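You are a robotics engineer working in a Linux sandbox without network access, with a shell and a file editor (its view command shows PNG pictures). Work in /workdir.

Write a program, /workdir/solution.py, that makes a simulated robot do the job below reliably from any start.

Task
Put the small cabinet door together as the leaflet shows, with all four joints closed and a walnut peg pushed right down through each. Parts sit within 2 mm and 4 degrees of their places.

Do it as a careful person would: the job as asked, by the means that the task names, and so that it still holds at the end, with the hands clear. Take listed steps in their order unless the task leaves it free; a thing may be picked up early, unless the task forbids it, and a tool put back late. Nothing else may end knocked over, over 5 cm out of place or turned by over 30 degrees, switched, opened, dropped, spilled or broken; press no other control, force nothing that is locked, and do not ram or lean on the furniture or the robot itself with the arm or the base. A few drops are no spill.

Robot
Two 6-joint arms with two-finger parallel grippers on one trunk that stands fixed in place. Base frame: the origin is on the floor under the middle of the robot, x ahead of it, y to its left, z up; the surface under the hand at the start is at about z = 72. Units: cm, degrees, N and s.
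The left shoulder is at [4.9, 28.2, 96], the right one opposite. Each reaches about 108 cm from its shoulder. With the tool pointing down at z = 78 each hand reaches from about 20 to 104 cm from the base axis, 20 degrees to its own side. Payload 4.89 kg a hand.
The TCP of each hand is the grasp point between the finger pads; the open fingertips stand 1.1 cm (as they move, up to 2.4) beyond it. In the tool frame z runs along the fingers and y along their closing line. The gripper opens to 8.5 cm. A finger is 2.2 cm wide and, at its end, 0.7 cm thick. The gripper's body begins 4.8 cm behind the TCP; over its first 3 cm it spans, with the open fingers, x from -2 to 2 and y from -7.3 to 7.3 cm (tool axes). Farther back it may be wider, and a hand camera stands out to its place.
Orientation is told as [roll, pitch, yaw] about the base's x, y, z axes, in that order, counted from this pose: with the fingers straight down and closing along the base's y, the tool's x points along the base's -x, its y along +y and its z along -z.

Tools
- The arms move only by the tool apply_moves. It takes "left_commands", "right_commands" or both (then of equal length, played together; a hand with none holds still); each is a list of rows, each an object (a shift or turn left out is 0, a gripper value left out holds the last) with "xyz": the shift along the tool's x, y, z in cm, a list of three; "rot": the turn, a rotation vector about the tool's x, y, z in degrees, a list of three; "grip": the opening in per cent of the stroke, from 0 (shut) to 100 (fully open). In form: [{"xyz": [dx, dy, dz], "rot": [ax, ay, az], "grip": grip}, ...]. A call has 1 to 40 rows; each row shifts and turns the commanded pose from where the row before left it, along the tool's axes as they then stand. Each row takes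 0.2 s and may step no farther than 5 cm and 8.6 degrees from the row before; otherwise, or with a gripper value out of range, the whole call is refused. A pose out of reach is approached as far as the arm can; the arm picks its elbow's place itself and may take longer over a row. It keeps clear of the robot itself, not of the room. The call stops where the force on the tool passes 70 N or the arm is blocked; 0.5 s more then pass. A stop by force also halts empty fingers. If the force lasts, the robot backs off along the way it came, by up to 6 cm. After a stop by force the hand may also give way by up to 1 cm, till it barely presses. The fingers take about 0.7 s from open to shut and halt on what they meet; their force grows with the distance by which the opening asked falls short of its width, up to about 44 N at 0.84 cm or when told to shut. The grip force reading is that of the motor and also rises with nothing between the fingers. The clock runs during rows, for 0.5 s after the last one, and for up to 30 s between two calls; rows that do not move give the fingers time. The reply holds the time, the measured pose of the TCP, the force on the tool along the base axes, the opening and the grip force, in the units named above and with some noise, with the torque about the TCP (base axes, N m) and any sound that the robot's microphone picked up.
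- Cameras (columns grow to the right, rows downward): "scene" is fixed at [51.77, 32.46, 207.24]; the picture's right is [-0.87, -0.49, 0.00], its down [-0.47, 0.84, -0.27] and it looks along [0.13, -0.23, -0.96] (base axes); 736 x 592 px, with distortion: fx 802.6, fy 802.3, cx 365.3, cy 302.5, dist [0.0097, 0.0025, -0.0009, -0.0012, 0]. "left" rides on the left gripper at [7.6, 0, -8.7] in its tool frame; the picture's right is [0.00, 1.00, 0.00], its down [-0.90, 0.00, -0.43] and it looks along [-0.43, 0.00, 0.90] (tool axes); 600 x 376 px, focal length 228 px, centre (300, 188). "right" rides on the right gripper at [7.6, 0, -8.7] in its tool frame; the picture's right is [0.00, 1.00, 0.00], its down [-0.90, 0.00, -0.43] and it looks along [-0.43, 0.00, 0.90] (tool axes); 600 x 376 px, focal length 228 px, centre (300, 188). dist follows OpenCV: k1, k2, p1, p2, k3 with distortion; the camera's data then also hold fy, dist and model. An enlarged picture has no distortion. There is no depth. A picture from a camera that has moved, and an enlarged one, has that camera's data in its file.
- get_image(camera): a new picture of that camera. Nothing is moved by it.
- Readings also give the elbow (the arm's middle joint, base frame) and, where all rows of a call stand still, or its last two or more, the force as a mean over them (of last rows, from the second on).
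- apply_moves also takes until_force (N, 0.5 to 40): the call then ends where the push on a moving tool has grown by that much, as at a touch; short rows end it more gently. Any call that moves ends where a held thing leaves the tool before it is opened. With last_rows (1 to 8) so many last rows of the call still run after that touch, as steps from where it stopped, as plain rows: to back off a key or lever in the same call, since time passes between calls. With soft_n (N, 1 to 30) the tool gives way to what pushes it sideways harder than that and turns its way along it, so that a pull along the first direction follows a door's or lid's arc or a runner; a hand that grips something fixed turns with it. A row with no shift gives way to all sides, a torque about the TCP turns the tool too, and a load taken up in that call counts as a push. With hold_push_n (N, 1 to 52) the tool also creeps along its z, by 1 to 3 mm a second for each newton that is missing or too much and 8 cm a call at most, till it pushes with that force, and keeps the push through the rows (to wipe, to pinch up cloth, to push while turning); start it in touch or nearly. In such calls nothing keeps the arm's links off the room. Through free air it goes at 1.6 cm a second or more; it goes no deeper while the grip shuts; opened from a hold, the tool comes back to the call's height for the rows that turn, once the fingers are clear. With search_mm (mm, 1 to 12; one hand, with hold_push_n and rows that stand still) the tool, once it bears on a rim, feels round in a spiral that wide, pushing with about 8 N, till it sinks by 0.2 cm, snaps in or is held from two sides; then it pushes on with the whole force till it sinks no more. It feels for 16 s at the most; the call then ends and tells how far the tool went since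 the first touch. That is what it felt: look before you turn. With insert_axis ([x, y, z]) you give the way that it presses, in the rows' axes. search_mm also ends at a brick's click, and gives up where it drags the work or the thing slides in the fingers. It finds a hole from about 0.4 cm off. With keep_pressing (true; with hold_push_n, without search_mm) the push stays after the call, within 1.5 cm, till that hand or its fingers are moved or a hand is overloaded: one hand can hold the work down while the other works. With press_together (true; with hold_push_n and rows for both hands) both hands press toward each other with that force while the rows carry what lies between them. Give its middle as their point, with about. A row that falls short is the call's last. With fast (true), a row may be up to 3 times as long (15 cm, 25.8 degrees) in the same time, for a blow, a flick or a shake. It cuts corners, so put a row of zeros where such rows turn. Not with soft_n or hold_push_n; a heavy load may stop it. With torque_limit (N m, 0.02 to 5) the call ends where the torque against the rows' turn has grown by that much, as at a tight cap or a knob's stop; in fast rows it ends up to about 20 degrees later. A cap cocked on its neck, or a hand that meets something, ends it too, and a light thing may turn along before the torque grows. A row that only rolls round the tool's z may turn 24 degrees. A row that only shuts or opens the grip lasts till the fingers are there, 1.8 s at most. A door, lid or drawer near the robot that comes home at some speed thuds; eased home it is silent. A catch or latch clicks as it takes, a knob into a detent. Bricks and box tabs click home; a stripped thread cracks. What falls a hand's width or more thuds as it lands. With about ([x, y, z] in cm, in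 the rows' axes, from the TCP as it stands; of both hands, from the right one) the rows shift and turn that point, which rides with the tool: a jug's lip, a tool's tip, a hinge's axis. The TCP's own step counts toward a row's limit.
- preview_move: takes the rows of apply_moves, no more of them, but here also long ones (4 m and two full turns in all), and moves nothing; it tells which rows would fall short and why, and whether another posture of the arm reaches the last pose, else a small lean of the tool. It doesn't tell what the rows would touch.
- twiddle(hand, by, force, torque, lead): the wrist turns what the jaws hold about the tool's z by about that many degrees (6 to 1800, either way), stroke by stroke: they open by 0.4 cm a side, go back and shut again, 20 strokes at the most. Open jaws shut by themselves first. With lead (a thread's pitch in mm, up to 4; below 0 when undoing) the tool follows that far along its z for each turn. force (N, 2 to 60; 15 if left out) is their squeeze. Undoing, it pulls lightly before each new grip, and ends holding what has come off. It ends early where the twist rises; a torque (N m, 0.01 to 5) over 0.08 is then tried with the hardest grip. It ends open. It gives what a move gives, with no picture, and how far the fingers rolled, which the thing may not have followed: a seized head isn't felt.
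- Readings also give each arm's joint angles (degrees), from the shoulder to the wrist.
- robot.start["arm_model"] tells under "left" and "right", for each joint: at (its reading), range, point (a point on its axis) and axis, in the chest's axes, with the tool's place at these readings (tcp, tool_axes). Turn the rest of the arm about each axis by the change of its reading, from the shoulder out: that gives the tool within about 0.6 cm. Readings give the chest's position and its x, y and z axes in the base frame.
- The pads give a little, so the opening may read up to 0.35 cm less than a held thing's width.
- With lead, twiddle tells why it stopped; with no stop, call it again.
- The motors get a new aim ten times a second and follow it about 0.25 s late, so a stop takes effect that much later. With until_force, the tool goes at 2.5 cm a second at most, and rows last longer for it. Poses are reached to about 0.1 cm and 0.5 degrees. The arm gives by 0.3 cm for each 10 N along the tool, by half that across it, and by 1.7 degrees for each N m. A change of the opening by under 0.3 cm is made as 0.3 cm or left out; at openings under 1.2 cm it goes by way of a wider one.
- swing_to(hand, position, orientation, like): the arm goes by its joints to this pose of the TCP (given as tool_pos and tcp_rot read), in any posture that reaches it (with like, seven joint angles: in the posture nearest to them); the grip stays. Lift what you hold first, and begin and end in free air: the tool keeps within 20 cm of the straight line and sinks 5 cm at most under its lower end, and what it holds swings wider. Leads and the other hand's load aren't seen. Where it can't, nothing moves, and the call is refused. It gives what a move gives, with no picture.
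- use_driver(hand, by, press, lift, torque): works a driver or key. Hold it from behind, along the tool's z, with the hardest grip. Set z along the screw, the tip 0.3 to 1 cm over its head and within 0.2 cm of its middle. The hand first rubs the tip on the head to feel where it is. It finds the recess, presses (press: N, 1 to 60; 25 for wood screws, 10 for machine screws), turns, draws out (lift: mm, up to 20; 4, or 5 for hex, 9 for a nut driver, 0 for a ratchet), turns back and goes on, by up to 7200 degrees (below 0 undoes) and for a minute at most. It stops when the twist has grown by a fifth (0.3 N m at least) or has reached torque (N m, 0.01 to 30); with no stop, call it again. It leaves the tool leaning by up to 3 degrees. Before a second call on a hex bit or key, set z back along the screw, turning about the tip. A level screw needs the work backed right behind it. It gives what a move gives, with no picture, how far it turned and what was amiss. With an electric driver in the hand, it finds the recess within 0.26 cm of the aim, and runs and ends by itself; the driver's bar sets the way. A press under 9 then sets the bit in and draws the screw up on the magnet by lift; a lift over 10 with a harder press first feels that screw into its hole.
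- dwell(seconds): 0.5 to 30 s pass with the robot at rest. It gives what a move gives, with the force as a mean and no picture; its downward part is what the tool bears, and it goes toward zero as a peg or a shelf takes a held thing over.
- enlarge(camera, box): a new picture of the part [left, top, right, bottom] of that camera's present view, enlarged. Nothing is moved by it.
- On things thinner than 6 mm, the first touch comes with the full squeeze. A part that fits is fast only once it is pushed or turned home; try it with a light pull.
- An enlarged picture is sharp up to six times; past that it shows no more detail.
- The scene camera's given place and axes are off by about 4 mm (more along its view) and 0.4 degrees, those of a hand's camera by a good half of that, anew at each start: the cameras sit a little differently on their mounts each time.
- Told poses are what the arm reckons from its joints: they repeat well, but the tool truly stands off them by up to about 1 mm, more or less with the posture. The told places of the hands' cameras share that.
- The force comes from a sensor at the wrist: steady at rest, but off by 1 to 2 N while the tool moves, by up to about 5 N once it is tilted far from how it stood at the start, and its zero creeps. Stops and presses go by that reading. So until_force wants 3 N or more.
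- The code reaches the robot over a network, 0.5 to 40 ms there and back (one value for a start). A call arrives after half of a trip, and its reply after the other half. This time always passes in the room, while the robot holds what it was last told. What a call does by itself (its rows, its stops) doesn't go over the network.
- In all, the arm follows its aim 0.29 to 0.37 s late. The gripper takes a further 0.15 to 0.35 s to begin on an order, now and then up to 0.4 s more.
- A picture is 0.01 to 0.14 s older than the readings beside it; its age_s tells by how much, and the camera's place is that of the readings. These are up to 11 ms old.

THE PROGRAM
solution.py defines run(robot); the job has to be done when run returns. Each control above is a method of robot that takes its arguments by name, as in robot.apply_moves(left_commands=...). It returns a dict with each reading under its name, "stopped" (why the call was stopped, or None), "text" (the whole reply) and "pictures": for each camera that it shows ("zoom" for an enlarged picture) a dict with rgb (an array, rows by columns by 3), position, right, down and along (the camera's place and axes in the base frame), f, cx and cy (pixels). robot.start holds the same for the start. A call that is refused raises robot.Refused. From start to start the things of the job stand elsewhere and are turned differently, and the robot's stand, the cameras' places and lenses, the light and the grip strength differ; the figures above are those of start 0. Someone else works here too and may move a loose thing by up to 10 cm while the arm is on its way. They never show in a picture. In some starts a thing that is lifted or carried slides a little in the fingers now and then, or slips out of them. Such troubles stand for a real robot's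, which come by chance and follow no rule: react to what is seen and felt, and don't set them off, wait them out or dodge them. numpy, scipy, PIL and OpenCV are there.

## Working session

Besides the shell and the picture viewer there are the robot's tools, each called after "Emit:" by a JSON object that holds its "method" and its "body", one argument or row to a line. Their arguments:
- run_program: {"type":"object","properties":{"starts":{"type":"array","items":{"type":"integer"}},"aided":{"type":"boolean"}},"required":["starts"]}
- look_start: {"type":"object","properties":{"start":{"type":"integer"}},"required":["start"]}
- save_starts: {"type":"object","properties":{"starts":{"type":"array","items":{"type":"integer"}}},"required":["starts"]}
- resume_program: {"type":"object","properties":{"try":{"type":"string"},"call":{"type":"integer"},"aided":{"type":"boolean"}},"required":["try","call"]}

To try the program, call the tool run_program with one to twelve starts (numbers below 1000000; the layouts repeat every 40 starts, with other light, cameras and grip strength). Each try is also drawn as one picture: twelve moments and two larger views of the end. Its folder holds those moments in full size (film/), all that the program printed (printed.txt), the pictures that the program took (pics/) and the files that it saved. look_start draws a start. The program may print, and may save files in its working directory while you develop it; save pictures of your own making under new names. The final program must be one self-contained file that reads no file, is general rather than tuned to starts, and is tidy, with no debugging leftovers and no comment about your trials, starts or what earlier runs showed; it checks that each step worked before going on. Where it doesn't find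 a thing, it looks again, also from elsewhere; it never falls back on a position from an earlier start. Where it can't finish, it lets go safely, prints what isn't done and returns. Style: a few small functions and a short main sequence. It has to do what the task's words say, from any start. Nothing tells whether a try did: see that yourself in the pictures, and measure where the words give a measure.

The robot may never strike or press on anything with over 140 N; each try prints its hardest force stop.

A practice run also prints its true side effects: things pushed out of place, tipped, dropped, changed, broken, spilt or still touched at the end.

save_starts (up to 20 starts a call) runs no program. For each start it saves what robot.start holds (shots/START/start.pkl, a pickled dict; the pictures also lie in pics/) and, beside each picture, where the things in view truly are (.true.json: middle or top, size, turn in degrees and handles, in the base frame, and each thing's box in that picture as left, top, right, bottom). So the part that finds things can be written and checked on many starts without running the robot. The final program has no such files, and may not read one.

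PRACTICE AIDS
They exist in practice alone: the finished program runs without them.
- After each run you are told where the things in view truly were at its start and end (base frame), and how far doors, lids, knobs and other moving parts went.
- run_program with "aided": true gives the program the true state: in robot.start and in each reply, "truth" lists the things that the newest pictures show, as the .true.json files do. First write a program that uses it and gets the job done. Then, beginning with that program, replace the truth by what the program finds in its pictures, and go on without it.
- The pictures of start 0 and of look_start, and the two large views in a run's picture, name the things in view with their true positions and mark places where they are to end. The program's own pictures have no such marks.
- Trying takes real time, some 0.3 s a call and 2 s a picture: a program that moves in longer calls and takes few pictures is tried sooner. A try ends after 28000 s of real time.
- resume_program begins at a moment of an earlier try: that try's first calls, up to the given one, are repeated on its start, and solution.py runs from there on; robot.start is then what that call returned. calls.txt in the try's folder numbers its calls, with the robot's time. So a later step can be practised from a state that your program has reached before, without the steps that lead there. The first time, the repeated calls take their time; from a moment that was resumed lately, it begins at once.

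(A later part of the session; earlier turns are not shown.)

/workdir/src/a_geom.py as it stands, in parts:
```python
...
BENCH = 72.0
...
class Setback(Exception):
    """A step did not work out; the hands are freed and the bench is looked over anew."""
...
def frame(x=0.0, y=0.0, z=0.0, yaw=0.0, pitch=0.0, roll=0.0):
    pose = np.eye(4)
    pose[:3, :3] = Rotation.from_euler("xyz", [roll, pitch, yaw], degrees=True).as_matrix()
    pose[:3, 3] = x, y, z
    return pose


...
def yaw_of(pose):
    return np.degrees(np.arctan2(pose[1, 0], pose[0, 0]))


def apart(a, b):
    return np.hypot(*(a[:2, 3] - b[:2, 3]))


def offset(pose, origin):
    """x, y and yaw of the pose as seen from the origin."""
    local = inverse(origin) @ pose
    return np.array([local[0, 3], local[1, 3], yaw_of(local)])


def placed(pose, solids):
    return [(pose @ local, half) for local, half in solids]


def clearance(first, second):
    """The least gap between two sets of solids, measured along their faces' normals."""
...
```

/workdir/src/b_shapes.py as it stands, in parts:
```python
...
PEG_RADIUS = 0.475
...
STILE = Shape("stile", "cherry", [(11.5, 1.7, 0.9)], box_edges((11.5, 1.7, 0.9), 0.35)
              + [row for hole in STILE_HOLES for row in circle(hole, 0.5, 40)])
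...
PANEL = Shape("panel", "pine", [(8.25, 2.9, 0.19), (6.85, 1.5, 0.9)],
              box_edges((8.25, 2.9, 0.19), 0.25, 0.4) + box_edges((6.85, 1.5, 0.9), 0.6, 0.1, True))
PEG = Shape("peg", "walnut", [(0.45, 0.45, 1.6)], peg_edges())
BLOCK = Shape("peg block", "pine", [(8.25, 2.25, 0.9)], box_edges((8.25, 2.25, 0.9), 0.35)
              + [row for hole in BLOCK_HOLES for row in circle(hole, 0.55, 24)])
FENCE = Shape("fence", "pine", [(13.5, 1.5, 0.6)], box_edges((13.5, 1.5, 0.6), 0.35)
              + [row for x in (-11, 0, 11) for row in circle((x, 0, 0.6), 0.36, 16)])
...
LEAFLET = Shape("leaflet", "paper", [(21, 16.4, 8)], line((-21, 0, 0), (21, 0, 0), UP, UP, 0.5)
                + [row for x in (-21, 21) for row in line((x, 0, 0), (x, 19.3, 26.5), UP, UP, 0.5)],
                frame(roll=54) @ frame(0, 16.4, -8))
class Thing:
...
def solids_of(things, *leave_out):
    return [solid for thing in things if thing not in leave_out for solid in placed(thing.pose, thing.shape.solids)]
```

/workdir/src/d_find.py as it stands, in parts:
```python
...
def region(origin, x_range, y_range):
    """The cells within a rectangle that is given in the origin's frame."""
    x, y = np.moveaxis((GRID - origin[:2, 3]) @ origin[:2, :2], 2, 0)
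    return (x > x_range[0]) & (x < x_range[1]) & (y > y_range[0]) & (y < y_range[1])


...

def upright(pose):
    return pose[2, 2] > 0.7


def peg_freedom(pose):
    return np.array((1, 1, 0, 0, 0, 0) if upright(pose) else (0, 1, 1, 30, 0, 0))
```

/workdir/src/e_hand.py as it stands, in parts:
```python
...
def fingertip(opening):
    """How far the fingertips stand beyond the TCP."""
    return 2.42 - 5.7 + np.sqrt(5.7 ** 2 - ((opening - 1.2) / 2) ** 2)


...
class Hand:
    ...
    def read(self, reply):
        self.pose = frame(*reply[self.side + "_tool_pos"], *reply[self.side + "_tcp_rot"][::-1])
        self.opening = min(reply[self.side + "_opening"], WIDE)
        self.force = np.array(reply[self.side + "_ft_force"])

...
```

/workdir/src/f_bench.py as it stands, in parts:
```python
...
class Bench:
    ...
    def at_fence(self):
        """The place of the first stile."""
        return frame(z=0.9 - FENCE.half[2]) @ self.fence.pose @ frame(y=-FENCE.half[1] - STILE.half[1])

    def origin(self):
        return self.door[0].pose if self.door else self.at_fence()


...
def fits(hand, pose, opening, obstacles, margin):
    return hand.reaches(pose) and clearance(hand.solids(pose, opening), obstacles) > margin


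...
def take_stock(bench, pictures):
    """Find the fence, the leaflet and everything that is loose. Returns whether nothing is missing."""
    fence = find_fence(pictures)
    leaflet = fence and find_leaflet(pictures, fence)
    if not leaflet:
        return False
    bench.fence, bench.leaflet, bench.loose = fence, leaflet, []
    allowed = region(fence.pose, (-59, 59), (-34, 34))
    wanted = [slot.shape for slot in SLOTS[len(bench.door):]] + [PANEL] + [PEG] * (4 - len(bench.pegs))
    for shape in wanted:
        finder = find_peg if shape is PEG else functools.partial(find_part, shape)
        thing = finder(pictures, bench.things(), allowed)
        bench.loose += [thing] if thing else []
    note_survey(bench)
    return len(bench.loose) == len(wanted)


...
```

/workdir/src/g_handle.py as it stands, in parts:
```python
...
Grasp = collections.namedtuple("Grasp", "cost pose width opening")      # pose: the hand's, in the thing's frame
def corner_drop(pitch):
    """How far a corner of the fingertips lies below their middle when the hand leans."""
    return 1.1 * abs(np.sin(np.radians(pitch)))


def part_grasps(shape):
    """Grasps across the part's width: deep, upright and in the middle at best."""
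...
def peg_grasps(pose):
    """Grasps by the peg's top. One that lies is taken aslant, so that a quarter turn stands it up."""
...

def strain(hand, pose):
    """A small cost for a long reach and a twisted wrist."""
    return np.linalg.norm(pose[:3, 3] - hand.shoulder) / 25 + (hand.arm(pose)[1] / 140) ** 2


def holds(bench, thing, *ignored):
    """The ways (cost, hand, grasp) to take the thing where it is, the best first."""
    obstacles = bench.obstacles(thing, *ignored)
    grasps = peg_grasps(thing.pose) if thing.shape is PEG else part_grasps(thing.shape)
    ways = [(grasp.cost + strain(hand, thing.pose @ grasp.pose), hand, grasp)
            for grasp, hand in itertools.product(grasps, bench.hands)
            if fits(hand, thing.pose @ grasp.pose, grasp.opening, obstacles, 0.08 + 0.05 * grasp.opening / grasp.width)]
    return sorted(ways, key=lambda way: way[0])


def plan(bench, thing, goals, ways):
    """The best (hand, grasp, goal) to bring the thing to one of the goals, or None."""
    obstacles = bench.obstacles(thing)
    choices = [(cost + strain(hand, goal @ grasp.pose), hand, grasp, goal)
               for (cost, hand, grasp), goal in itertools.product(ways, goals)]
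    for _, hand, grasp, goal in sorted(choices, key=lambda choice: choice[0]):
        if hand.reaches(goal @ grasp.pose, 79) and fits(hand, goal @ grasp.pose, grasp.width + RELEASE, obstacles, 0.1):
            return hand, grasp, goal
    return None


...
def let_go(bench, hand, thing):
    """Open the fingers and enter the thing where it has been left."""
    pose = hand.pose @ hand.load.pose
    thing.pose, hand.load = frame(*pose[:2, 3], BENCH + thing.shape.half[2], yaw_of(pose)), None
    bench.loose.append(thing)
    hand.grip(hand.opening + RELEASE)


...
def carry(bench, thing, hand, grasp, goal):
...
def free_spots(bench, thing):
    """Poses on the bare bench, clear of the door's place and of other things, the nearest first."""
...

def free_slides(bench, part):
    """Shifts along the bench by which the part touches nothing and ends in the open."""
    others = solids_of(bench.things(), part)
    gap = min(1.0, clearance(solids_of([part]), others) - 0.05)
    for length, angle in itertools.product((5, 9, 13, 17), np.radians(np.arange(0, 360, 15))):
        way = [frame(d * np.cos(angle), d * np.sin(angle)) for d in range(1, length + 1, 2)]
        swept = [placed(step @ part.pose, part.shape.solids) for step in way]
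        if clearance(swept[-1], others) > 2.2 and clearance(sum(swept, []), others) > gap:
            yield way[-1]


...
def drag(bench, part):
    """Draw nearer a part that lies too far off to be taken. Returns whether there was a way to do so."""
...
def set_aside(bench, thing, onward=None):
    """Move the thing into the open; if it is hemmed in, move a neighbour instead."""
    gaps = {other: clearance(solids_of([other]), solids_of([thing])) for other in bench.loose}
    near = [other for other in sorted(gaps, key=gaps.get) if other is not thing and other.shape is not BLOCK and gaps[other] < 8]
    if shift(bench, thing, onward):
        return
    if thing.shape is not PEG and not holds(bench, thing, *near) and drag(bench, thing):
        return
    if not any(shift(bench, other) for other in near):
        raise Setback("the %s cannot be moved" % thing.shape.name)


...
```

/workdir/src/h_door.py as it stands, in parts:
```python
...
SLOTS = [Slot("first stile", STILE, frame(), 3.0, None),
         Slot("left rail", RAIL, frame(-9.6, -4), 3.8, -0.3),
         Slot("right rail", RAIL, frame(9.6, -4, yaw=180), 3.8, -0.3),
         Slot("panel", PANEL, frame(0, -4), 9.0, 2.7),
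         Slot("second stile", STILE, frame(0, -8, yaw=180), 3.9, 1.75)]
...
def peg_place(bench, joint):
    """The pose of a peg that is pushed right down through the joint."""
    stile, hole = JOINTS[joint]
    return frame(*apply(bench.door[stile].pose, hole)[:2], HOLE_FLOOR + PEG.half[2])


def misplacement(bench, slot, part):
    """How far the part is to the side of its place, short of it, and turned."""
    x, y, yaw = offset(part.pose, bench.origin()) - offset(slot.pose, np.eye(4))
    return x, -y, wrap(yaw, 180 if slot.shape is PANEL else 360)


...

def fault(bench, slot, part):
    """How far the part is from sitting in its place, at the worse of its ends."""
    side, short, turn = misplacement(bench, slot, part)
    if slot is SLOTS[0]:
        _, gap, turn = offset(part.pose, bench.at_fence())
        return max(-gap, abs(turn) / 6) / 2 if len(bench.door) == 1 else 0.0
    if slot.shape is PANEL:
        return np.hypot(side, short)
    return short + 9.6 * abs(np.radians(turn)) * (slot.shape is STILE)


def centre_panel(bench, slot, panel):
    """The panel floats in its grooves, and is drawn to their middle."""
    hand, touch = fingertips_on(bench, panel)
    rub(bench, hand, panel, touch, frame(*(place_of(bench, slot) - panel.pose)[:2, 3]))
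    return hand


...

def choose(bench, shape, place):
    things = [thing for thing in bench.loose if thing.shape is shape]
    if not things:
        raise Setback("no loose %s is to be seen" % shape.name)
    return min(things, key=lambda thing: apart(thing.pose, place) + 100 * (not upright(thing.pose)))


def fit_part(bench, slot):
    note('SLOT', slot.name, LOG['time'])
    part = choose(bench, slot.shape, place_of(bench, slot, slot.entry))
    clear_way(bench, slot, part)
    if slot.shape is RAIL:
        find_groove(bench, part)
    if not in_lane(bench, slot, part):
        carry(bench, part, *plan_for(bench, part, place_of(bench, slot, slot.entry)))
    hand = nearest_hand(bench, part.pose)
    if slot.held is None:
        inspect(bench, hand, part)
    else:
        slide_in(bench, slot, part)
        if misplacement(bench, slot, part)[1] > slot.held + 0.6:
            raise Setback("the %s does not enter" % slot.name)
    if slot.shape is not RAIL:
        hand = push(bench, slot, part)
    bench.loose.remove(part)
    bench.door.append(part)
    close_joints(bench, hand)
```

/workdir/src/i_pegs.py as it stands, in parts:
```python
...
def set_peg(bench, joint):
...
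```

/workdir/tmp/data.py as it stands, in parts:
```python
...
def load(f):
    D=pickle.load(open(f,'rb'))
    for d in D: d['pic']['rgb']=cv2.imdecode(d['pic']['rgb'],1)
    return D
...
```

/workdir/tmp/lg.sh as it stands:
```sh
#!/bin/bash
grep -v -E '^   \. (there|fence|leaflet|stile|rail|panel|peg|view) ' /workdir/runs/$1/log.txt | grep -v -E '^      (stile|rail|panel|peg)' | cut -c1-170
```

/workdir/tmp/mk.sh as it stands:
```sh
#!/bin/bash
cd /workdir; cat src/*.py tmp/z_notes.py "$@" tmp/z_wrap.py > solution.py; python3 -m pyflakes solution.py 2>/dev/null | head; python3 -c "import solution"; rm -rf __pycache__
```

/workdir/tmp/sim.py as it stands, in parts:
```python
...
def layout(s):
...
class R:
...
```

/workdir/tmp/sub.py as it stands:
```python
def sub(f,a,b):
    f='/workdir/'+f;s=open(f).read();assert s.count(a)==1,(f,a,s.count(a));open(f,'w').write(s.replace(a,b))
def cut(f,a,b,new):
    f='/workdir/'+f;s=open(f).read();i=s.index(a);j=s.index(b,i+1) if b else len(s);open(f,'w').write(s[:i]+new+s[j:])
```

View /workdir/tmp/a.png

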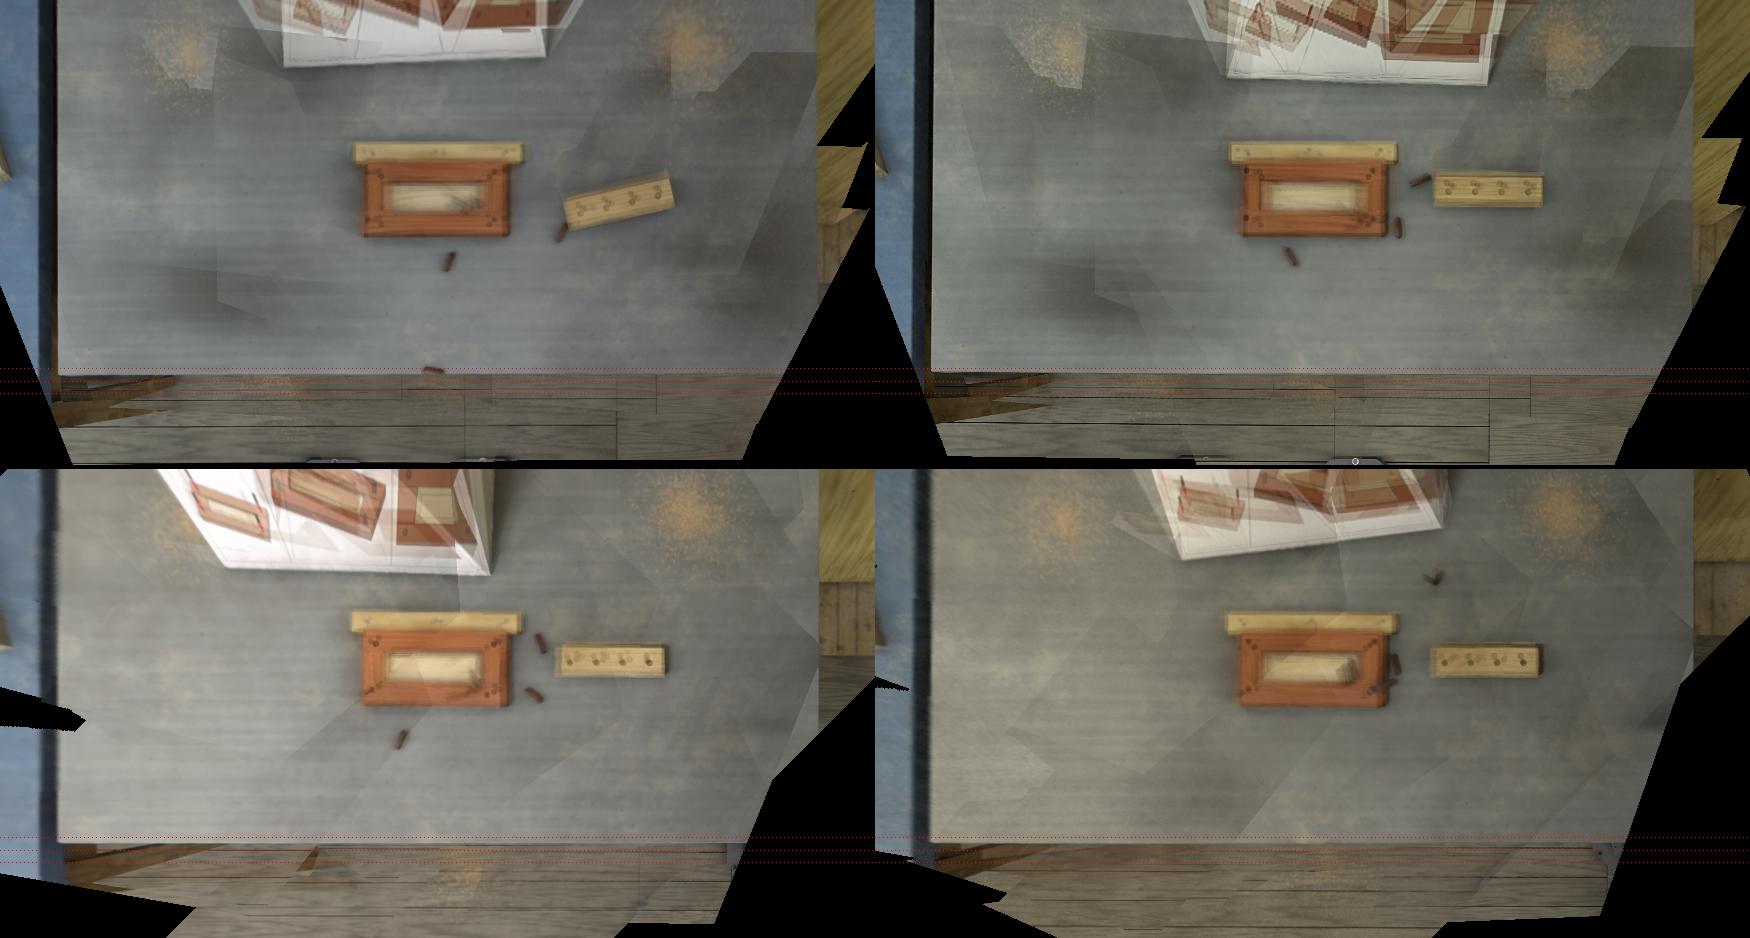

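```bash
cd /workdir; export OMP_NUM_THREADS=1; cat > tmp/e.py <<'EOF'
from sub import *
sub('src/f_bench.py','region(fence.pose, (-59, 59), (-34, 34))','region(fence.pose, (-59, 59), (-35, 34))')
sub('src/d_find.py','''def upright(pose):
    return pose[2, 2] > 0.7
''','''def upright(pose):
    return abs(pose[2, 2]) > 0.7


def lying_peg(x, y, yaw):
    return frame(x, y, BENCH + PEG_RADIUS, yaw, -90)
''')
sub('src/g_handle.py','''def strain(hand, pose):''','''def rescue_grasps():
    """Grasps from straight above on a lying peg: across it, or by its two ends."""
    level = frame(pitch=90) @ frame(z=-0.42)
    for turn, along, opening in itertools.product((0, 180), (0, -0.9, 0.9, -1.6, 1.6), (2.6, 1.6)):
        yield Grasp(abs(along) + (opening < 2), level @ frame(along, 0, fingertip(0.95), turn), 0.95, opening)
    for turn, side, skew in itertools.product((90, -90), (0, -0.4, 0.4, -0.8, 0.8), (0, -12, 12, -24, 24)):
        yield Grasp(1 + 2 * abs(side) + abs(skew) / 12, level @ frame(0, side, fingertip(3.2), turn + skew), 3.2, 4.4)


def strain(hand, pose):''')
cut('src/g_handle.py','def holds(','def plan(','''def holds(bench, thing, ignored=(), grasps=None):
    """The ways (cost, hand, grasp) to take the thing where it is, the best first."""
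    obstacles = bench.obstacles(thing, *ignored)
    grasps = grasps or (peg_grasps(thing.pose) if thing.shape is PEG else part_grasps(thing.shape))
    pose = frame(z=0 if upright(thing.pose) else 0.2) @ thing.pose      # the fingertips may touch what a peg lies on
    ways = [(grasp.cost + strain(hand, pose @ grasp.pose), hand, grasp)
            for grasp, hand in itertools.product(grasps, bench.hands)
            if fits(hand, pose @ grasp.pose, grasp.opening, obstacles, 0.08 + 0.05 * grasp.opening / grasp.width)]
    return sorted(ways, key=lambda way: way[0])


''')
sub('src/g_handle.py','''    pose = hand.pose @ hand.load.pose
    thing.pose, hand.load = frame(*pose[:2, 3], BENCH + thing.shape.half[2], yaw_of(pose)), None
    bench.loose.append(thing)
''','''    pose, hand.load = hand.pose @ hand.load.pose, None
    if upright(pose):
        thing.pose = frame(*pose[:2, 3], BENCH + thing.shape.half[2], yaw_of(pose))
    else:
        thing.pose = lying_peg(*pose[:2, 3], yaw_of(pose @ frame(pitch=90)))
    bench.loose.append(thing)
''')
sub('src/g_handle.py','''def free_slides(''','''def rescue(bench, peg):
    """Lay in the open a peg that cannot be stood up from where it lies. Returns whether that could be done."""
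    ways = holds(bench, peg, grasps=rescue_grasps())[:24]
    for spot in itertools.islice(free_spots(bench, peg), 40 * bool(ways)):
        goals = [lying_peg(*spot[:2, 3], yaw) for yaw in range(0, 360, 30)]
        choice = plan(bench, peg, [goal for goal in goals if len(holds(bench, Thing(PEG, goal), [peg])) > 3], ways)
        if choice:
            carry(bench, peg, *choice)
            return True
    return False


def free_slides(''')
sub('src/g_handle.py','''    if thing.shape is not PEG and not holds(bench, thing, *near) and drag(bench, thing):
        return
''','''    if not upright(thing.pose) and rescue(bench, thing):
        return
    if thing.shape is not PEG and not holds(bench, thing, near) and drag(bench, thing):
        return
''')
cut('src/h_door.py','def choose(','def fit_part(','''def choose(bench, shape, place):
    """The nearest loose thing of that shape; first of all one that has come to lie on the door."""
    things = [thing for thing in bench.loose if thing.shape is shape]
    if not things:
        raise Setback("no loose %s is to be seen" % shape.name)
    return min(things, key=lambda thing: apart(thing.pose, place)
               - 100 * (shape is PEG and clearance(solids_of([thing]), solids_of(bench.door)) < 2))


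''')
sub('src/h_door.py','first of all one that has come to lie on the door.','first of all a peg that has fallen on or by the door.')
cut('src/h_door.py','def fault(','def centre_panel(','''def fault(bench, slot, part):
    """How far the part is from sitting in its place, at the worse of its ends."""
    if slot is SLOTS[0]:        # the measure of all other parts; it need only lie roughly at the fence, as a start
        _, gap, turn = offset(part.pose, bench.at_fence())
        return max(-gap / 2, abs(turn) / 12) if len(bench.door) == 1 else 0.0
    side, short, turn = misplacement(bench, slot, part)
    if slot.shape is PANEL:
        return np.hypot(side, short)
    return short + 9.6 * abs(np.radians(turn)) * (slot.shape is STILE)


''')
EOF
cd tmp; python3 e.py; cd ..; cat tmp/z_wrap.py; cat > tmp/t28.py <<'EOF'
exec(open('/workdir/tmp/sim.py').read().split("if __name__")[0])
# lying pegs around a finished door
def trial(s,k):
    global W
    f,l,th=layout(s);W=dict(fence=f,leaf=l,things=th,calls=0,pics=0,far=0,takes=0)
    b=Bench(R(s));b.fence,b.leaflet=f,l
    for h in b.hands: h.pose=h.rest;h.mount=np.eye(4)
    b.door=[Thing(sl.shape,b.at_fence()@sl.pose) for sl in SLOTS]
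    b.loose=[t for t in th if t.shape is BLOCK]
    r=np.random.default_rng(s*100+k)
    for j in range(r.integers(4)): b.pegs[j]=Thing(PEG,peg_place(b,j))
    j=len(b.pegs)
    while 1:
        x,y,yaw=r.uniform(-25,25),r.uniform(-14,8),r.uniform(0,180)
        p=b.origin()@frame(x,y,0,yaw);p=lying_peg(*p[:2,3],yaw_of(p))
        if k%3==0:
            if abs(x)<11 and -9<y<1:
                p[2,3]+=1.8
                if clearance(placed(p,PEG.solids),solids_of(b.pegs.values()))>0:break
        elif 0<clearance(placed(p,PEG.solids),solids_of(b.things()))<(.15 if k%3==1 else 1.5):break
    peg=Thing(PEG,p);b.loose.append(peg);W['things']=[peg]
    o=io.StringIO();t=time.time()
    with contextlib.redirect_stdout(o):
        try: set_peg(b,j);res='ok'
        except Setback as e: res=str(e)
    print(s,k,np.array([x,y,yaw,p[2,3]]),res,W['takes'],W['far'],round(time.time()-t,1),[l.split()[3:6] for l in o.getvalue().split('\n') if 'FETCH' in l],flush=True)
for s in range(*map(int,sys.argv[1:])):
    for k in range(3): trial(s,k)
EOF
(python3 tmp/t28.py 0 30 2 > tmp/o1.txt 2>&1 &  python3 tmp/t28.py 1 30 2 > tmp/o2.txt 2>&1; wait); cat tmp/o1.txt tmp/o2.txt
```

```text
_run=run
def run(robot):
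    import pickle,time
    t=time.process_time()
    import contextlib
    try:
        with open('log.txt','w') as f, contextlib.redirect_stdout(f): _run(Spy(robot))
    finally:
        print(''.join(l for l in open('log.txt') if l[:3] in('Set','The','Not')),end='')
        print('cpu',time.process_time()-t,'pictures',len(LOG['pics']),'time',LOG['time'])
        pickle.dump(LOG['pics'],open('data.pkl','wb'))
0 0 [ 1.27 -7.17 87.45 74.27] ok 2 0 2.0 [['left', 'cost', '0.0'], ['left', 'cost', '0.0']]
0 1 [ 14.83   0.77 152.1   72.47] ok 2 0 1.8 [['right', 'cost', '0.0'], ['right', 'cost', '0.0']]
0 2 [23.37  1.03 70.49 72.47] ok 2 0 2.0 [['right', 'cost', '0.0'], ['left', 'cost', '0.0']]
2 0 [ 3.67 -1.87 94.85 74.27] ok 2 0 2.0 [['right', 'cost', '0.0'], ['right', 'cost', '0.0']]
2 1 [ -1.61 -11.    34.36  72.47] ok 3 0 2.0 [['left', 'cost', '4.6'], ['left', 'cost', '0.0'], ['right', 'cost', '0.0']]
2 2 [  7.91 -11.36 126.26  72.47] ok 3 0 2.0 [['right', 'cost', '1.6'], ['right', 'cost', '0.0'], ['left', 'cost', '0.0']]
4 0 [ 0.01 -8.92 16.7  74.27] ok 2 0 1.9 [['left', 'cost', '0.0'], ['left', 'cost', '0.0']]
4 1 [-13.25  -6.3   25.94  72.47] ok 3 0 2.6 [['left', 'cost', '0.9'], ['left', 'cost', '0.0'], ['left', 'cost', '0.0']]
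4 2 [ 14.56  -1.49 167.04  72.47] ok 2 0 1.7 [['right', 'cost', '0.0'], ['right', 'cost', '0.0']]
6 0 [-10.66  -6.32 153.8   74.27] ok 2 0 1.8 [['left', 'cost', '0.0'], ['left', 'cost', '4.17']]
6 1 [-11.84 -10.18 179.78  72.47] ok 3 0 2.6 [['left', 'cost', '1.6'], ['left', 'cost', '0.0'], ['right', 'cost', '2.0']]
6 2 [-12.19  -8.4   90.54  72.47] ok 3 0 2.5 [['left', 'cost', '2.6'], ['left', 'cost', '0.0'], ['left', 'cost', '0.0']]
8 0 [  5.22  -3.6  176.92  74.27] ok 2 0 1.9 [['left', 'cost', '0.0'], ['left', 'cost', '0.0']]
8 1 [-13.26  -7.89  21.54  72.47] ok 3 0 2.4 [['left', 'cost', '0.9'], ['left', 'cost', '0.0'], ['left', 'cost', '0.0']]
8 2 [ -4.52 -11.87  21.23  72.47] ok 3 0 1.9 [['left', 'cost', '1.8'], ['left', 'cost', '0.0'], ['left', 'cost', '0.0']]
10 0 [ 5.19 -3.64 36.58 74.27] ok 2 0 1.8 [['right', 'cost', '1.17'], ['right', 'cost', '2.0']]
10 1 [-14.78   4.19  41.48  72.47] ok 3 0 2.6 [['left', 'cost', '1.8'], ['left', 'cost', '0.0'], ['left', 'cost', '0.0']]
10 2 [14.04 -2.49 46.18 72.47] ok 3 0 2.4 [['right', 'cost', '0.9'], ['right', 'cost', '0.0'], ['right', 'cost', '0.0']]
12 0 [-8.78 -6.06 55.78 74.27] ok 2 0 2.1 [['left', 'cost', '0.0'], ['left', 'cost', '0.0']]
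12 1 [  2.21 -11.01  31.17  72.47] ok 3 0 2.0 [['left', 'cost', '4.6'], ['left', 'cost', '0.0'], ['left', 'cost', '0.0']]
12 2 [18.39 -6.6   9.05 72.47] ok 2 0 2.1 [['left', 'cost', '0.0'], ['left', 'cost', '0.0']]
14 0 [  5.52  -5.83 161.02  74.27] ok 2 0 1.9 [['right', 'cost', '0.0'], ['left', 'cost', '0.0']]
14 1 [  0.68   6.32 131.78  72.47] the peg cannot be moved 0 0 0.0 []
14 2 [ 17.21  -5.97 137.77  72.47] ok 3 0 2.8 [['right', 'cost', '1.0'], ['right', 'cost', '0.0'], ['left', 'cost', '0.0']]
16 0 [ 8.72 -6.3  17.33 74.27] ok 2 0 1.8 [['right', 'cost', '0.0'], ['right', 'cost', '0.0']]
16 1 [ 12.68  -0.03 104.62  72.47] the peg cannot be moved 0 0 0.0 []
16 2 [10.41  7.1  34.51 72.47] ok 3 0 2.6 [['right', 'cost', '1.6'], ['right', 'cost', '0.0'], ['right', 'cost', '0.0']]
18 0 [-0.39 -2.55 90.08 74.27] ok 2 0 1.8 [['left', 'cost', '0.0'], ['left', 'cost', '0.0']]
18 1 [ -8.67 -11.3   57.41  72.47] ok 3 0 2.6 [['left', 'cost', '1.6'], ['left', 'cost', '0.0'], ['left', 'cost', '0.0']]
18 2 [ -7.1    5.69 169.98  72.47] the peg cannot be moved 0 0 0.0 []
20 0 [  7.36  -8.08 173.06  74.27] ok 2 0 2.1 [['right', 'cost', '0.0'], ['left', 'cost', '0.0']]
20 1 [14.05  3.09 86.2  72.47] ok 3 0 2.6 [['right', 'cost', '1.0'], ['right', 'cost', '0.0'], ['left', 'cost', '0.0']]
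20 2 [13.57 -0.94 28.4  72.47] the peg cannot be moved 0 0 0.0 []
22 0 [-10.44  -3.89  95.01  74.27] ok 2 0 1.9 [['left', 'cost', '0.0'], ['left', 'cost', '4.17']]
22 1 [  5.02   5.26 178.56  72.47] the peg cannot be moved 0 0 0.0 []
22 2 [-13.98   0.62 133.01  72.47] the peg cannot be moved 0 0 0.0 []
24 0 [ 6.19 -5.68 71.08 74.27] ok 2 0 1.8 [['right', 'cost', '0.0'], ['right', 'cost', '0.0']]
24 1 [13.46  6.29 50.95 72.47] ok 3 0 2.6 [['right', 'cost', '0'], ['right', 'cost', '0.0'], ['right', 'cost', '0.0']]
24 2 [  0.58 -11.98 164.84  72.47] ok 3 0 2.6 [['left', 'cost', '1.0'], ['right', 'cost', '0.0'], ['right', 'cost', '0.0']]
26 0 [ 7.89 -3.79 34.07 74.27] ok 2 0 2.1 [['right', 'cost', '0.0'], ['right', 'cost', '2.0']]
26 1 [  7.39   5.48 171.69  72.47] the peg cannot be moved 0 0 0.0 []
26 2 [ 3.51  5.42  6.04 72.47] the peg cannot be moved 0 0 0.0 []
28 0 [-1.87 -6.41 92.81 74.27] ok 2 0 1.9 [['right', 'cost', '0.0'], ['left', 'cost', '0.0']]
28 1 [ 24.27  -6.83 148.75  72.47] ok 3 0 1.7 [['right', 'cost', '4.6'], ['right', 'cost', '0.0'], ['right', 'cost', '0.0']]
28 2 [13.92  7.07 91.04 72.47] ok 2 0 1.8 [['right', 'cost', '0.0'], ['right', 'cost', '0.0']]
1 0 [ 4.83 -7.65  7.73 74.27] ok 2 0 2.4 [['right', 'cost', '0.0'], ['left', 'cost', '0.0']]
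1 1 [-1.19  6.19 44.13 72.47] the peg cannot be moved 0 0 0.0 []
1 2 [  1.98   6.33 178.99  72.47] the peg cannot be moved 0 0 0.0 []
3 0 [ 3.   -5.64 45.32 74.27] ok 2 0 1.9 [['right', 'cost', '0.0'], ['right', 'cost', '2.0']]
3 1 [  2.7  -11.24  42.    72.47] ok 3 0 2.7 [['left', 'cost', '2.6'], ['left', 'cost', '0.0'], ['left', 'cost', '0.0']]
3 2 [-5.13  6.67 45.71 72.47] the peg cannot be moved 0 0 0.0 []
5 0 [  1.43  -7.93 157.48  74.27] ok 2 0 2.0 [['right', 'cost', '0.0'], ['right', 'cost', '0.0']]
5 1 [-13.22   5.84  46.06  72.47] ok 3 0 2.7 [['left', 'cost', '1.0'], ['left', 'cost', '0.0'], ['left', 'cost', '0.0']]
5 2 [ -0.1  -12.53 131.23  72.47] ok 2 0 2.0 [['right', 'cost', '0.0'], ['left', 'cost', '0.0']]
7 0 [10.9  -6.26 15.81 74.27] ok 2 0 2.3 [['right', 'cost', '0.0'], ['left', 'cost', '0.0']]
7 1 [-9.32  6.43 64.36 72.47] ok 3 0 2.5 [['left', 'cost', '0.9'], ['left', 'cost', '0.0'], ['left', 'cost', '0.0']]
7 2 [  2.46 -12.67  54.44  72.47] ok 2 0 1.9 [['left', 'cost', '0.0'], ['left', 'cost', '0.0']]
9 0 [ 9.67 -2.77  2.13 74.27] ok 3 0 2.6 [['right', 'cost', '1.0'], ['right', 'cost', '0.0'], ['right', 'cost', '0.0']]
9 1 [  4.01 -11.18 134.05  72.47] ok 3 0 2.5 [['right', 'cost', '2.6'], ['right', 'cost', '0.0'], ['right', 'cost', '0.0']]
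9 2 [ 12.8  -10.73 141.92  72.47] ok 2 0 1.7 [['right', 'cost', '0.0'], ['right', 'cost', '0.0']]
11 0 [ -2.52  -8.4  113.15  74.27] ok 2 0 1.9 [['right', 'cost', '0.0'], ['right', 'cost', '0.0']]
11 1 [13.51  0.34 67.45 72.47] ok 3 0 2.7 [['right', 'cost', '2.6'], ['right', 'cost', '0.0'], ['right', 'cost', '2.0']]
11 2 [ -5.95 -12.34  48.8   72.47] ok 2 0 2.0 [['left', 'cost', '0.0'], ['right', 'cost', '0.0']]
13 0 [  6.89  -3.14 178.54  74.27] ok 2 0 2.3 [['right', 'cost', '0.0'], ['right', 'cost', '0.0']]
13 1 [19.91 -6.69 56.35 72.47] ok 2 0 1.9 [['right', 'cost', '0.0'], ['right', 'cost', '0.0']]
13 2 [  5.65   7.61 137.28  72.47] ok 3 0 2.7 [['right', 'cost', '0.9'], ['right', 'cost', '0.0'], ['right', 'cost', '0.0']]
15 0 [-1.04 -7.63 32.75 74.27] ok 2 0 2.1 [['left', 'cost', '0.0'], ['left', 'cost', '0.0']]
15 1 [ 12.6   -3.19 109.35  72.47] ok 3 0 2.8 [['right', 'cost', '3.6'], ['right', 'cost', '0.0'], ['right', 'cost', '0.0']]
15 2 [ 5.57  7.03 61.62 72.47] the peg cannot be moved 0 0 0.0 []
17 0 [  8.54  -2.91 127.23  74.27] ok 2 0 2.2 [['left', 'cost', '0.0'], ['left', 'cost', '4.17']]
17 1 [  9.21   6.37 119.66  72.47] the peg cannot be moved 0 0 0.0 []
17 2 [-13.18   7.33 144.74  72.47] the peg cannot be moved 0 0 0.0 []
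19 0 [ 7.64 -0.15 96.7  74.27] ok 3 0 2.8 [['right', 'cost', '1.0'], ['right', 'cost', '0.0'], ['right', 'cost', '0.0']]
19 1 [13.3   6.41 62.57 72.47] ok 3 0 2.7 [['right', 'cost', '0'], ['right', 'cost', '0.0'], ['left', 'cost', '0.0']]
19 2 [  6.85   5.67 178.92  72.47] ok 3 0 2.7 [['right', 'cost', '1.8'], ['right', 'cost', '0.0'], ['right', 'cost', '0.0']]
21 0 [-0.28 -2.05 93.18 74.27] ok 2 0 1.7 [['left', 'cost', '0.0'], ['left', 'cost', '0.0']]
21 1 [ -5.7  -10.71 161.55  72.47] ok 3 0 1.9 [['left', 'cost', '3.6'], ['left', 'cost', '0.0'], ['right', 'cost', '0.0']]
21 2 [  6.03 -12.02 148.38  72.47] ok 3 0 1.9 [['right', 'cost', '1.6'], ['right', 'cost', '0.0'], ['left', 'cost', '0.0']]
23 0 [  4.83  -1.35 131.37  74.27] ok 2 0 1.8 [['right', 'cost', '0.0'], ['right', 'cost', '2.0']]
23 1 [ -7.86   5.84 158.11  72.47] the peg cannot be moved 0 0 0.0 []
23 2 [-13.06  -7.58 121.4   72.47] ok 3 0 2.5 [['left', 'cost', '3.0'], ['left', 'cost', '0.0'], ['left', 'cost', '0.0']]
25 0 [  8.98  -4.63 141.32  74.27] ok 2 0 1.9 [['right', 'cost', '0.0'], ['right', 'cost', '0.0']]
25 1 [-5.52  6.4  93.31 72.47] ok 3 0 2.6 [['left', 'cost', '0'], ['left', 'cost', '0.0'], ['left', 'cost', '0.0']]
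25 2 [ -1.03 -10.7    6.65  72.47] ok 3 0 1.9 [['right', 'cost', '2.6'], ['left', 'cost', '0.0'], ['right', 'cost', '0.0']]
27 0 [ -5.16  -8.4  155.95  74.27] ok 2 0 1.9 [['left', 'cost', '0.0'], ['left', 'cost', '0.0']]
27 1 [ 23.57   0.61 115.55  72.47] ok 3 0 2.7 [['right', 'cost', '0.9'], ['right', 'cost', '0.0'], ['right', 'cost', '0.0']]
27 2 [-13.1   -4.09 124.07  72.47] ok 3 0 2.6 [['left', 'cost', '3.8'], ['left', 'cost', '0.0'], ['left', 'cost', '0.0']]
29 0 [  0.05  -5.12 130.02  74.27] ok 2 0 1.9 [['right', 'cost', '0.0'], ['right', 'cost', '0.0']]
29 1 [-12.81  -8.54 118.81  72.47] ok 3 0 2.7 [['left', 'cost', '1.0'], ['left', 'cost', '0.0'], ['left', 'cost', '0.0']]
29 2 [ 20.92   7.24 165.08  72.47] ok 3 0 2.6 [['right', 'cost', '2.6'], ['right', 'cost', '0.0'], ['right', 'cost', '0.0']]
```

```bash
cd /workdir; export OMP_NUM_THREADS=1; cat > tmp/e.py <<'EOF'
from sub import *
cut('src/g_handle.py','def rescue_grasps(','def strain(','''def rescue_grasps():
    """Grasps from above on a lying peg: across it, or by its two ends."""
    across = [(abs(along) + (opening < 2), frame(along, yaw=turn), 0.95, opening)
              for turn in (0, 180) for along in (0, -0.9, 0.9, -1.6, 1.6) for opening in (2.6, 1.6)]
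    by_ends = [(1 + 2 * abs(side) + abs(skew) / 12, frame(y=side, yaw=turn + skew), 3.2, 4.4)
               for turn in (90, -90) for side in (0, -0.4, 0.4, -0.8, 0.8) for skew in (0, -12, 12, -24, 24)]
    return [Grasp(cost - pitch / 6, frame(-0.42, pitch=90) @ tips @ frame(z=corner_drop(pitch), pitch=pitch)
                  @ frame(z=fingertip(width)), width, opening)
            for cost, tips, width, opening in across + by_ends for pitch in (0, -14)]


''')
EOF
cd tmp; python3 e.py; cd ..; (python3 tmp/t28.py 0 30 2 > tmp/o1.txt 2>&1 &  python3 tmp/t28.py 1 30 2 > tmp/o2.txt 2>&1; wait); cat tmp/o1.txt tmp/o2.txt | grep -v ' ok '; for s in 10 11 14 17 18 20 22; do tail -1 runs/020_start$s/calls.txt; done
```

```text
14 1 [  0.68   6.32 131.78  72.47] the peg cannot be moved 0 0 0.0 []
16 1 [ 12.68  -0.03 104.62  72.47] the peg cannot be moved 0 0 0.1 []
20 2 [13.57 -0.94 28.4  72.47] the peg cannot be moved 0 0 0.1 []
22 1 [  5.02   5.26 178.56  72.47] the peg cannot be moved 0 0 0.0 []
22 2 [-13.98   0.62 133.01  72.47] the peg cannot be moved 0 0 0.0 []
26 1 [  7.39   5.48 171.69  72.47] the peg cannot be moved 0 0 0.0 []
26 2 [ 3.51  5.42  6.04 72.47] the peg cannot be moved 0 0 0.0 []
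1 1 [-1.19  6.19 44.13 72.47] the peg cannot be moved 0 0 0.0 []
3 2 [-5.13  6.67 45.71 72.47] the peg cannot be moved 0 0 0.0 []
17 2 [-13.18   7.33 144.74  72.47] the peg cannot be moved 0 0 0.0 []
353 753.3 s apply_moves
364 792.1 s apply_moves
337 702.1 s apply_moves
449 933.7 s apply_moves
405 850.5 s apply_moves
338 750.4 s apply_moves
368 813.6 s apply_moves
```

```bash
cd /workdir; export OMP_NUM_THREADS=1; cat > tmp/mkres.py <<'EOF'
import pickle,numpy as np
S={}
for s in (10,11,14,17,18,20,22):
    d=pickle.load(open(f'runs/020_start{s}/state.pkl','rb'));t=float(open(f'runs/020_start{s}/calls.txt').readlines()[-1].split()[1])
    S[t]=dict(mounts=[m.tolist() for m in d['mounts']],fence=d['fence'].tolist(),leaflet=d['leaflet'].tolist(),door=[m.tolist() for m in d['door']])
open('tmp/x_res.py','w').write('STATES=%r\n'%S+'''
_init=Bench.__init__
def init(b,robot):
    _init(b,robot);d=STATES[min(STATES,key=lambda t:abs(t-robot.start['time']))]
    for h,m in zip(b.hands,d['mounts']): h.mount=np.array(m)
    b.fence,b.leaflet=Thing(FENCE,np.array(d['fence'])),Thing(LEAFLET,np.array(d['leaflet']))
    b.door=[Thing(s.shape,np.array(p)) for s,p in zip(SLOTS,d['door'])]
Bench.__init__=init
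''')
EOF
python3 tmp/mkres.py; tmp/mk.sh tmp/x_res.py
```

```text
(no output)
```

Emit:
{"method": "resume_program", "body": {
  "try": "020_start18",
  "call": 405,
  "aided": true
}}

```text
start 18: the program ran to its end; ended at 1746 s after 339 calls; force stops 0; side effects: none; picture: runs/021_start18/film.png
truly, at the start (base frame, cm): door stile middle [66.3, 22.0, 72.9], turned -1.0 degrees; door rail middle [92.9, 29.4, 72.9], turned 38.0 degrees; door rail middle [82.9, 14.9, 72.9], turned -152.0 degrees; raised panel middle [103.7, 48.5, 72.9], turned -51.0 degrees; door stile middle [59.2, 8.6, 72.9], turned 128.0 degrees; walnut peg middle [77.3, 9.5, 73.6], turned 173.0 degrees; walnut peg middle [58.8, -4.1, 73.6], turned -5.0 degrees; walnut peg middle [77.1, -12.9, 73.6], turned -173.0 degrees; walnut peg middle [76.5, -22.2, 73.6], turned 49.0 degrees; peg block middle [62.2, -9.9, 72.9], turned -135.0 degrees
truly, at the end (base frame, cm): door stile middle [83.7, 7.9, 72.9], turned -135.0 degrees; door rail middle [87.6, 17.6, 72.9], turned -135.0 degrees; door rail middle [74.1, 3.9, 72.9], turned 45.0 degrees; raised panel middle [80.8, 10.7, 72.9], turned 45.0 degrees; door stile middle [78.0, 13.6, 72.9], turned 45.0 degrees; walnut peg middle [90.1, 15.0, 73.9], turned -47.0 degrees; walnut peg middle [71.0, 4.9, 74.3], turned -27.0 degrees; walnut peg middle [77.1, -12.9, 73.6], turned -172.0 degrees; walnut peg middle [76.6, 1.4, 73.9], turned 160.0 degrees; peg block middle [62.2, -9.9, 72.9], turned -135.0 degrees
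Setback: the peg is not where it was
Setback: the peg is not where it was
Setback: the peg is not where it was
Setback: the peg is not where it was
Setback: the peg is not where it was
Setback: the peg is not where it was
Setback: the peg is not where it was
Setback: the peg is not where it was
Setback: the peg is not where it was
Not done: pegging joint 3, pegging joint 4
cpu 810.315055568 pictures 118 time 1746.0
```

```bash
cd /workdir; ls runs | tail -3; tmp/lg.sh 021_start18 | head -120
```

```text
020_start20
020_start22
021_start18
   . track stile 0.84 [ 0.03 -0.06 -0.27]
   . track rail 0.94 [-0.03 -0.03 -0.05]
   . track rail 0.92 [-0.01  0.03 -0.05]
   . track panel 0.74 [-0.05 -0.05 -0.07]
   . track stile 0.73 [ 0.01  0.03 -0.04]
   DOOR [ 0.22 -0.18 -0.21] [-0.03  0.03 -0.05] [ 0.01 -0.07 -0.05] [-0.05 -0.01 -0.07] [-0.01 -0.02 -0.04]
SURVEY fence [86.19  5.64] -134.94 leaflet [-0.38 12.92  7.07]
   . PEG 0 887.8
   . FETCH peg left cost 0.0 [75.85  6.75] -> [62.72 -0.61]
   . track peg 0.75 [ 0.   -0.01  0.  ]
Setback: the peg is not where it was
   . track stile 0.83 [-0.01 -0.    0.08]
   . track rail 0.96 [-0.03 -0.   -0.09]
   . track rail 0.99 [-0.02  0.01 -0.1 ]
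   . track panel 0.87 [-0.03 -0.   -0.13]
   . track stile 0.69 [ 0.   -0.01 -0.09]
   DOOR [ 0.18 -0.19 -0.22] [-0.03  0.03 -0.09] [ 0.02 -0.06 -0.1 ] [-0.03 -0.   -0.13] [-0.   -0.03 -0.09]
SURVEY fence [86.19  5.64] -135.05 leaflet [-0.45 12.94  7.11]
   . PEG 0 943.6
   . FETCH peg left cost 0.0 [75.82  6.77] -> [62.7  -0.57]
   . track peg 0.77 [ 0.   -0.03  0.  ]
   . settled [-0.01  0.05 -0.05] -0.19
   . took peg 0.92
   . way peg 80 4 10.0 20.0 32.07
   . held peg 0.6 [ 0.1  -0.01  0.03] [-0.03  0.05 -0.  ] 24
   . held peg 0.68 [ 0.27 -0.   -0.48] [ 0.   -5.54 -0.01] 24
   . FETCH peg left cost 0.0 [62.69 -0.62] -> [90.18 14.96]
   . track peg 0.89 [ 0.03 -0.01  0.  ]
   . settled [-0.02  0.   -0.03] 0.15
   . took peg 0.92
   . way peg 78 4 6.0 28.0 60.88
   . held peg 0.59 [ 0.04 -0.08  0.  ] [0.01 0.01 0.  ] 26
   . held peg 0.62 [ 0.09 -0.08 -0.09] [0.01 0.91 0.  ] 26
   . hole 0.76 [-0.04 -0.02 -0.02]
   . settled [-0.1  -0.01  0.01] -0.0
   . sunk [-0.09 -0.06 -0.01] [-1.  -0.4  3.4]
   . pressed -0.04 [-2.  -0.5 16.6]
   . PEG 1 1037.1
   . FETCH peg right cost 2.6 [72.38  0.73] -> [62.7  -0.57]
   . track peg 0.95 [0.   0.04 0.  ]
   . settled [-0.04 -0.04 -0.04] 0.1
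   . took peg 3.2
   . way peg 80 3 2.0 2.0 10.08
   . held peg 0.87 [ 0.05  0.   -0.  ] [-0.  0.  0.] 28
   . held peg 1.0 [ 0.17 -0.05 -0.15] [ 0.09 -0.02  0.2 ] 28
   . FETCH peg left cost 0.0 [62.75 -0.52] -> [58.46 -0.56]
   . track peg 0.87 [0.   0.11 0.  ]
   . settled [-0.01  0.01 -0.04] -0.14
   . took peg 0.92
   . way peg 78 2 0.0 0.0 3.14
   . held peg 0.76 [-0.1   0.13  0.  ] [-0.    0.04  0.  ] 30
   . held peg 0.69 [ 0.04  0.13 -0.2 ] [ 0.04  1.24 -0.  ] 30
   . FETCH peg left cost 0.0 [58.42 -0.6 ] -> [76.57  1.42]
   . track peg 0.86 [-0.01 -0.07 -0.  ]
   . settled [-0.02 -0.07 -0.05] -0.15
   . took peg 0.92
   . way peg 80 2 6.0 6.0 19.3
   . held peg 0.75 [ 0.02 -0.09 -0.  ] [-0.01 -0.01 -0.  ] 32
   . held peg 0.75 [ 0.07 -0.09 -0.08] [ 0.02  0.36 -0.  ] 32
   . hole 0.88 [0.05 0.04 0.02]
   . settled [ 0.01 -0.07  0.03] 0.4
      STOP left stopped in row 24 (left hand): the force on the tool changed by as muc [76.57  1.37 76.67] [-0.2 -0.2  0.4]
   . sunk [-0.01 -0.08 -0.  ] [-0.2 -0.2  0.4]
   . pressed -0.04 [-3.1  0.6 16.9]
   . PEG 2 1150.1
   . FETCH peg left cost 0.0 [71.1   4.82] -> [69.09 22.76]
   . track peg 0.75 [ 0.    0.18 -0.  ]
Setback: the peg is not where it was
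   . track stile 0.91 [ 0.07 -0.02 -0.09]
   . track rail 0.96 [-0.04 -0.07 -0.17]
   . track rail 0.97 [ 0.01  0.01 -0.25]
   . track panel 0.88 [ 0.05  0.01 -0.06]
   . track stile 0.68 [0.02 0.06 0.05]
   DOOR [ 0.25 -0.22 -0.2 ] [-0.04  0.1  -0.17] [-0.01 -0.05 -0.25] [ 0.05 -0.02 -0.06] [-0.02  0.03  0.05]
SURVEY fence [86.2   5.62] -135.12 leaflet [-0.47 12.95  7.12]
   . PEG 2 1227.5
   . FETCH peg left cost 0.0 [71.09  4.8 ] -> [69.13 22.77]
   . track peg 0.78 [0.   0.17 0.  ]
Setback: the peg is not where it was
   . track stile 0.91 [ 0.01 -0.01  0.06]
   . track rail 0.98 [-0.06 -0.   -0.25]
   . track rail 0.95 [ 0.03 -0.   -0.15]
   . track panel 0.9 [ 0.05 -0.01 -0.05]
   . track stile 0.76 [0.04 0.02 0.14]
   DOOR [ 0.27 -0.24 -0.07] [-0.06  0.1  -0.25] [-0.03 -0.05 -0.15] [ 0.05 -0.01 -0.05] [-0.04  0.04  0.14]
SURVEY fence [86.2   5.63] -135.06 leaflet [-0.47 12.95  7.12]
   . PEG 2 1305.8
   . FETCH peg left cost 0.0 [71.09  4.8 ] -> [69.1  22.76]
   . track peg 0.75 [0.   0.17 0.  ]
Setback: the peg is not where it was
   . track stile 0.89 [ 0.    0.01 -0.02]
   . track rail 0.98 [-0.06 -0.   -0.24]
   . track rail 0.9 [ 0.02  0.02 -0.31]
   . track panel 0.89 [ 0.06 -0.01  0.02]
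   . track stile 0.73 [ 0.04 -0.01 -0.  ]
   DOOR [ 0.27 -0.22 -0.16] [-0.06  0.11 -0.24] [-0.02 -0.04 -0.31] [0.06 0.   0.02] [-0.04  0.03 -0.  ]
SURVEY fence [86.19  5.65] -134.97 leaflet [-0.43 13.01  6.88]
   . PEG 2 1384.1
   . FETCH peg left cost 0.0 [71.09  4.8 ] -> [69.07 22.75]
   . track peg 0.88 [0.   0.21 0.  ]
Setback: the peg is not where it was
   . track stile 0.85 [ 0.02 -0.    0.06]
   . track rail 0.98 [-0.1  -0.   -0.21]
   . track rail 0.95 [ 0.05  0.01 -0.19]
   . track panel 0.83 [ 0.02 -0.02  0.06]
   . track stile 0.7 [0.08 0.01 0.05]
   DOOR [ 0.29 -0.2  -0.18] [-0.1   0.11 -0.21] [-0.05 -0.03 -0.19] [0.02 0.02 0.06] [-0.08  0.04  0.05]
SURVEY fence [86.2   5.62] -135.06 leaflet [-0.49 12.93  7.07]
   . PEG 2 1462.1
   . FETCH peg left cost 0.0 [71.08  4.8 ] -> [69.1  22.75]
   . track peg 0.84 [ 0.    0.17 -0.  ]
Setback: the peg is not where it was
   . track stile 0.83 [ 0.   -0.02 -0.01]
   . track rail 0.99 [-0.07  0.02 -0.22]
   . track rail 0.92 [ 0.05 -0.01 -0.25]
   . track panel 0.9 [0.03 0.04 0.01]
   . track stile 0.72 [ 0.06 -0.    0.23]
   DOOR [ 0.28 -0.25 -0.1 ] [-0.07  0.09 -0.22] [-0.05 -0.04 -0.25] [ 0.03 -0.02  0.01] [-0.06  0.04  0.23]
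SURVEY fence [86.18  5.62] -135.02 leaflet [-0.48 12.92  7.09]
   . PEG 2 1540.5
```

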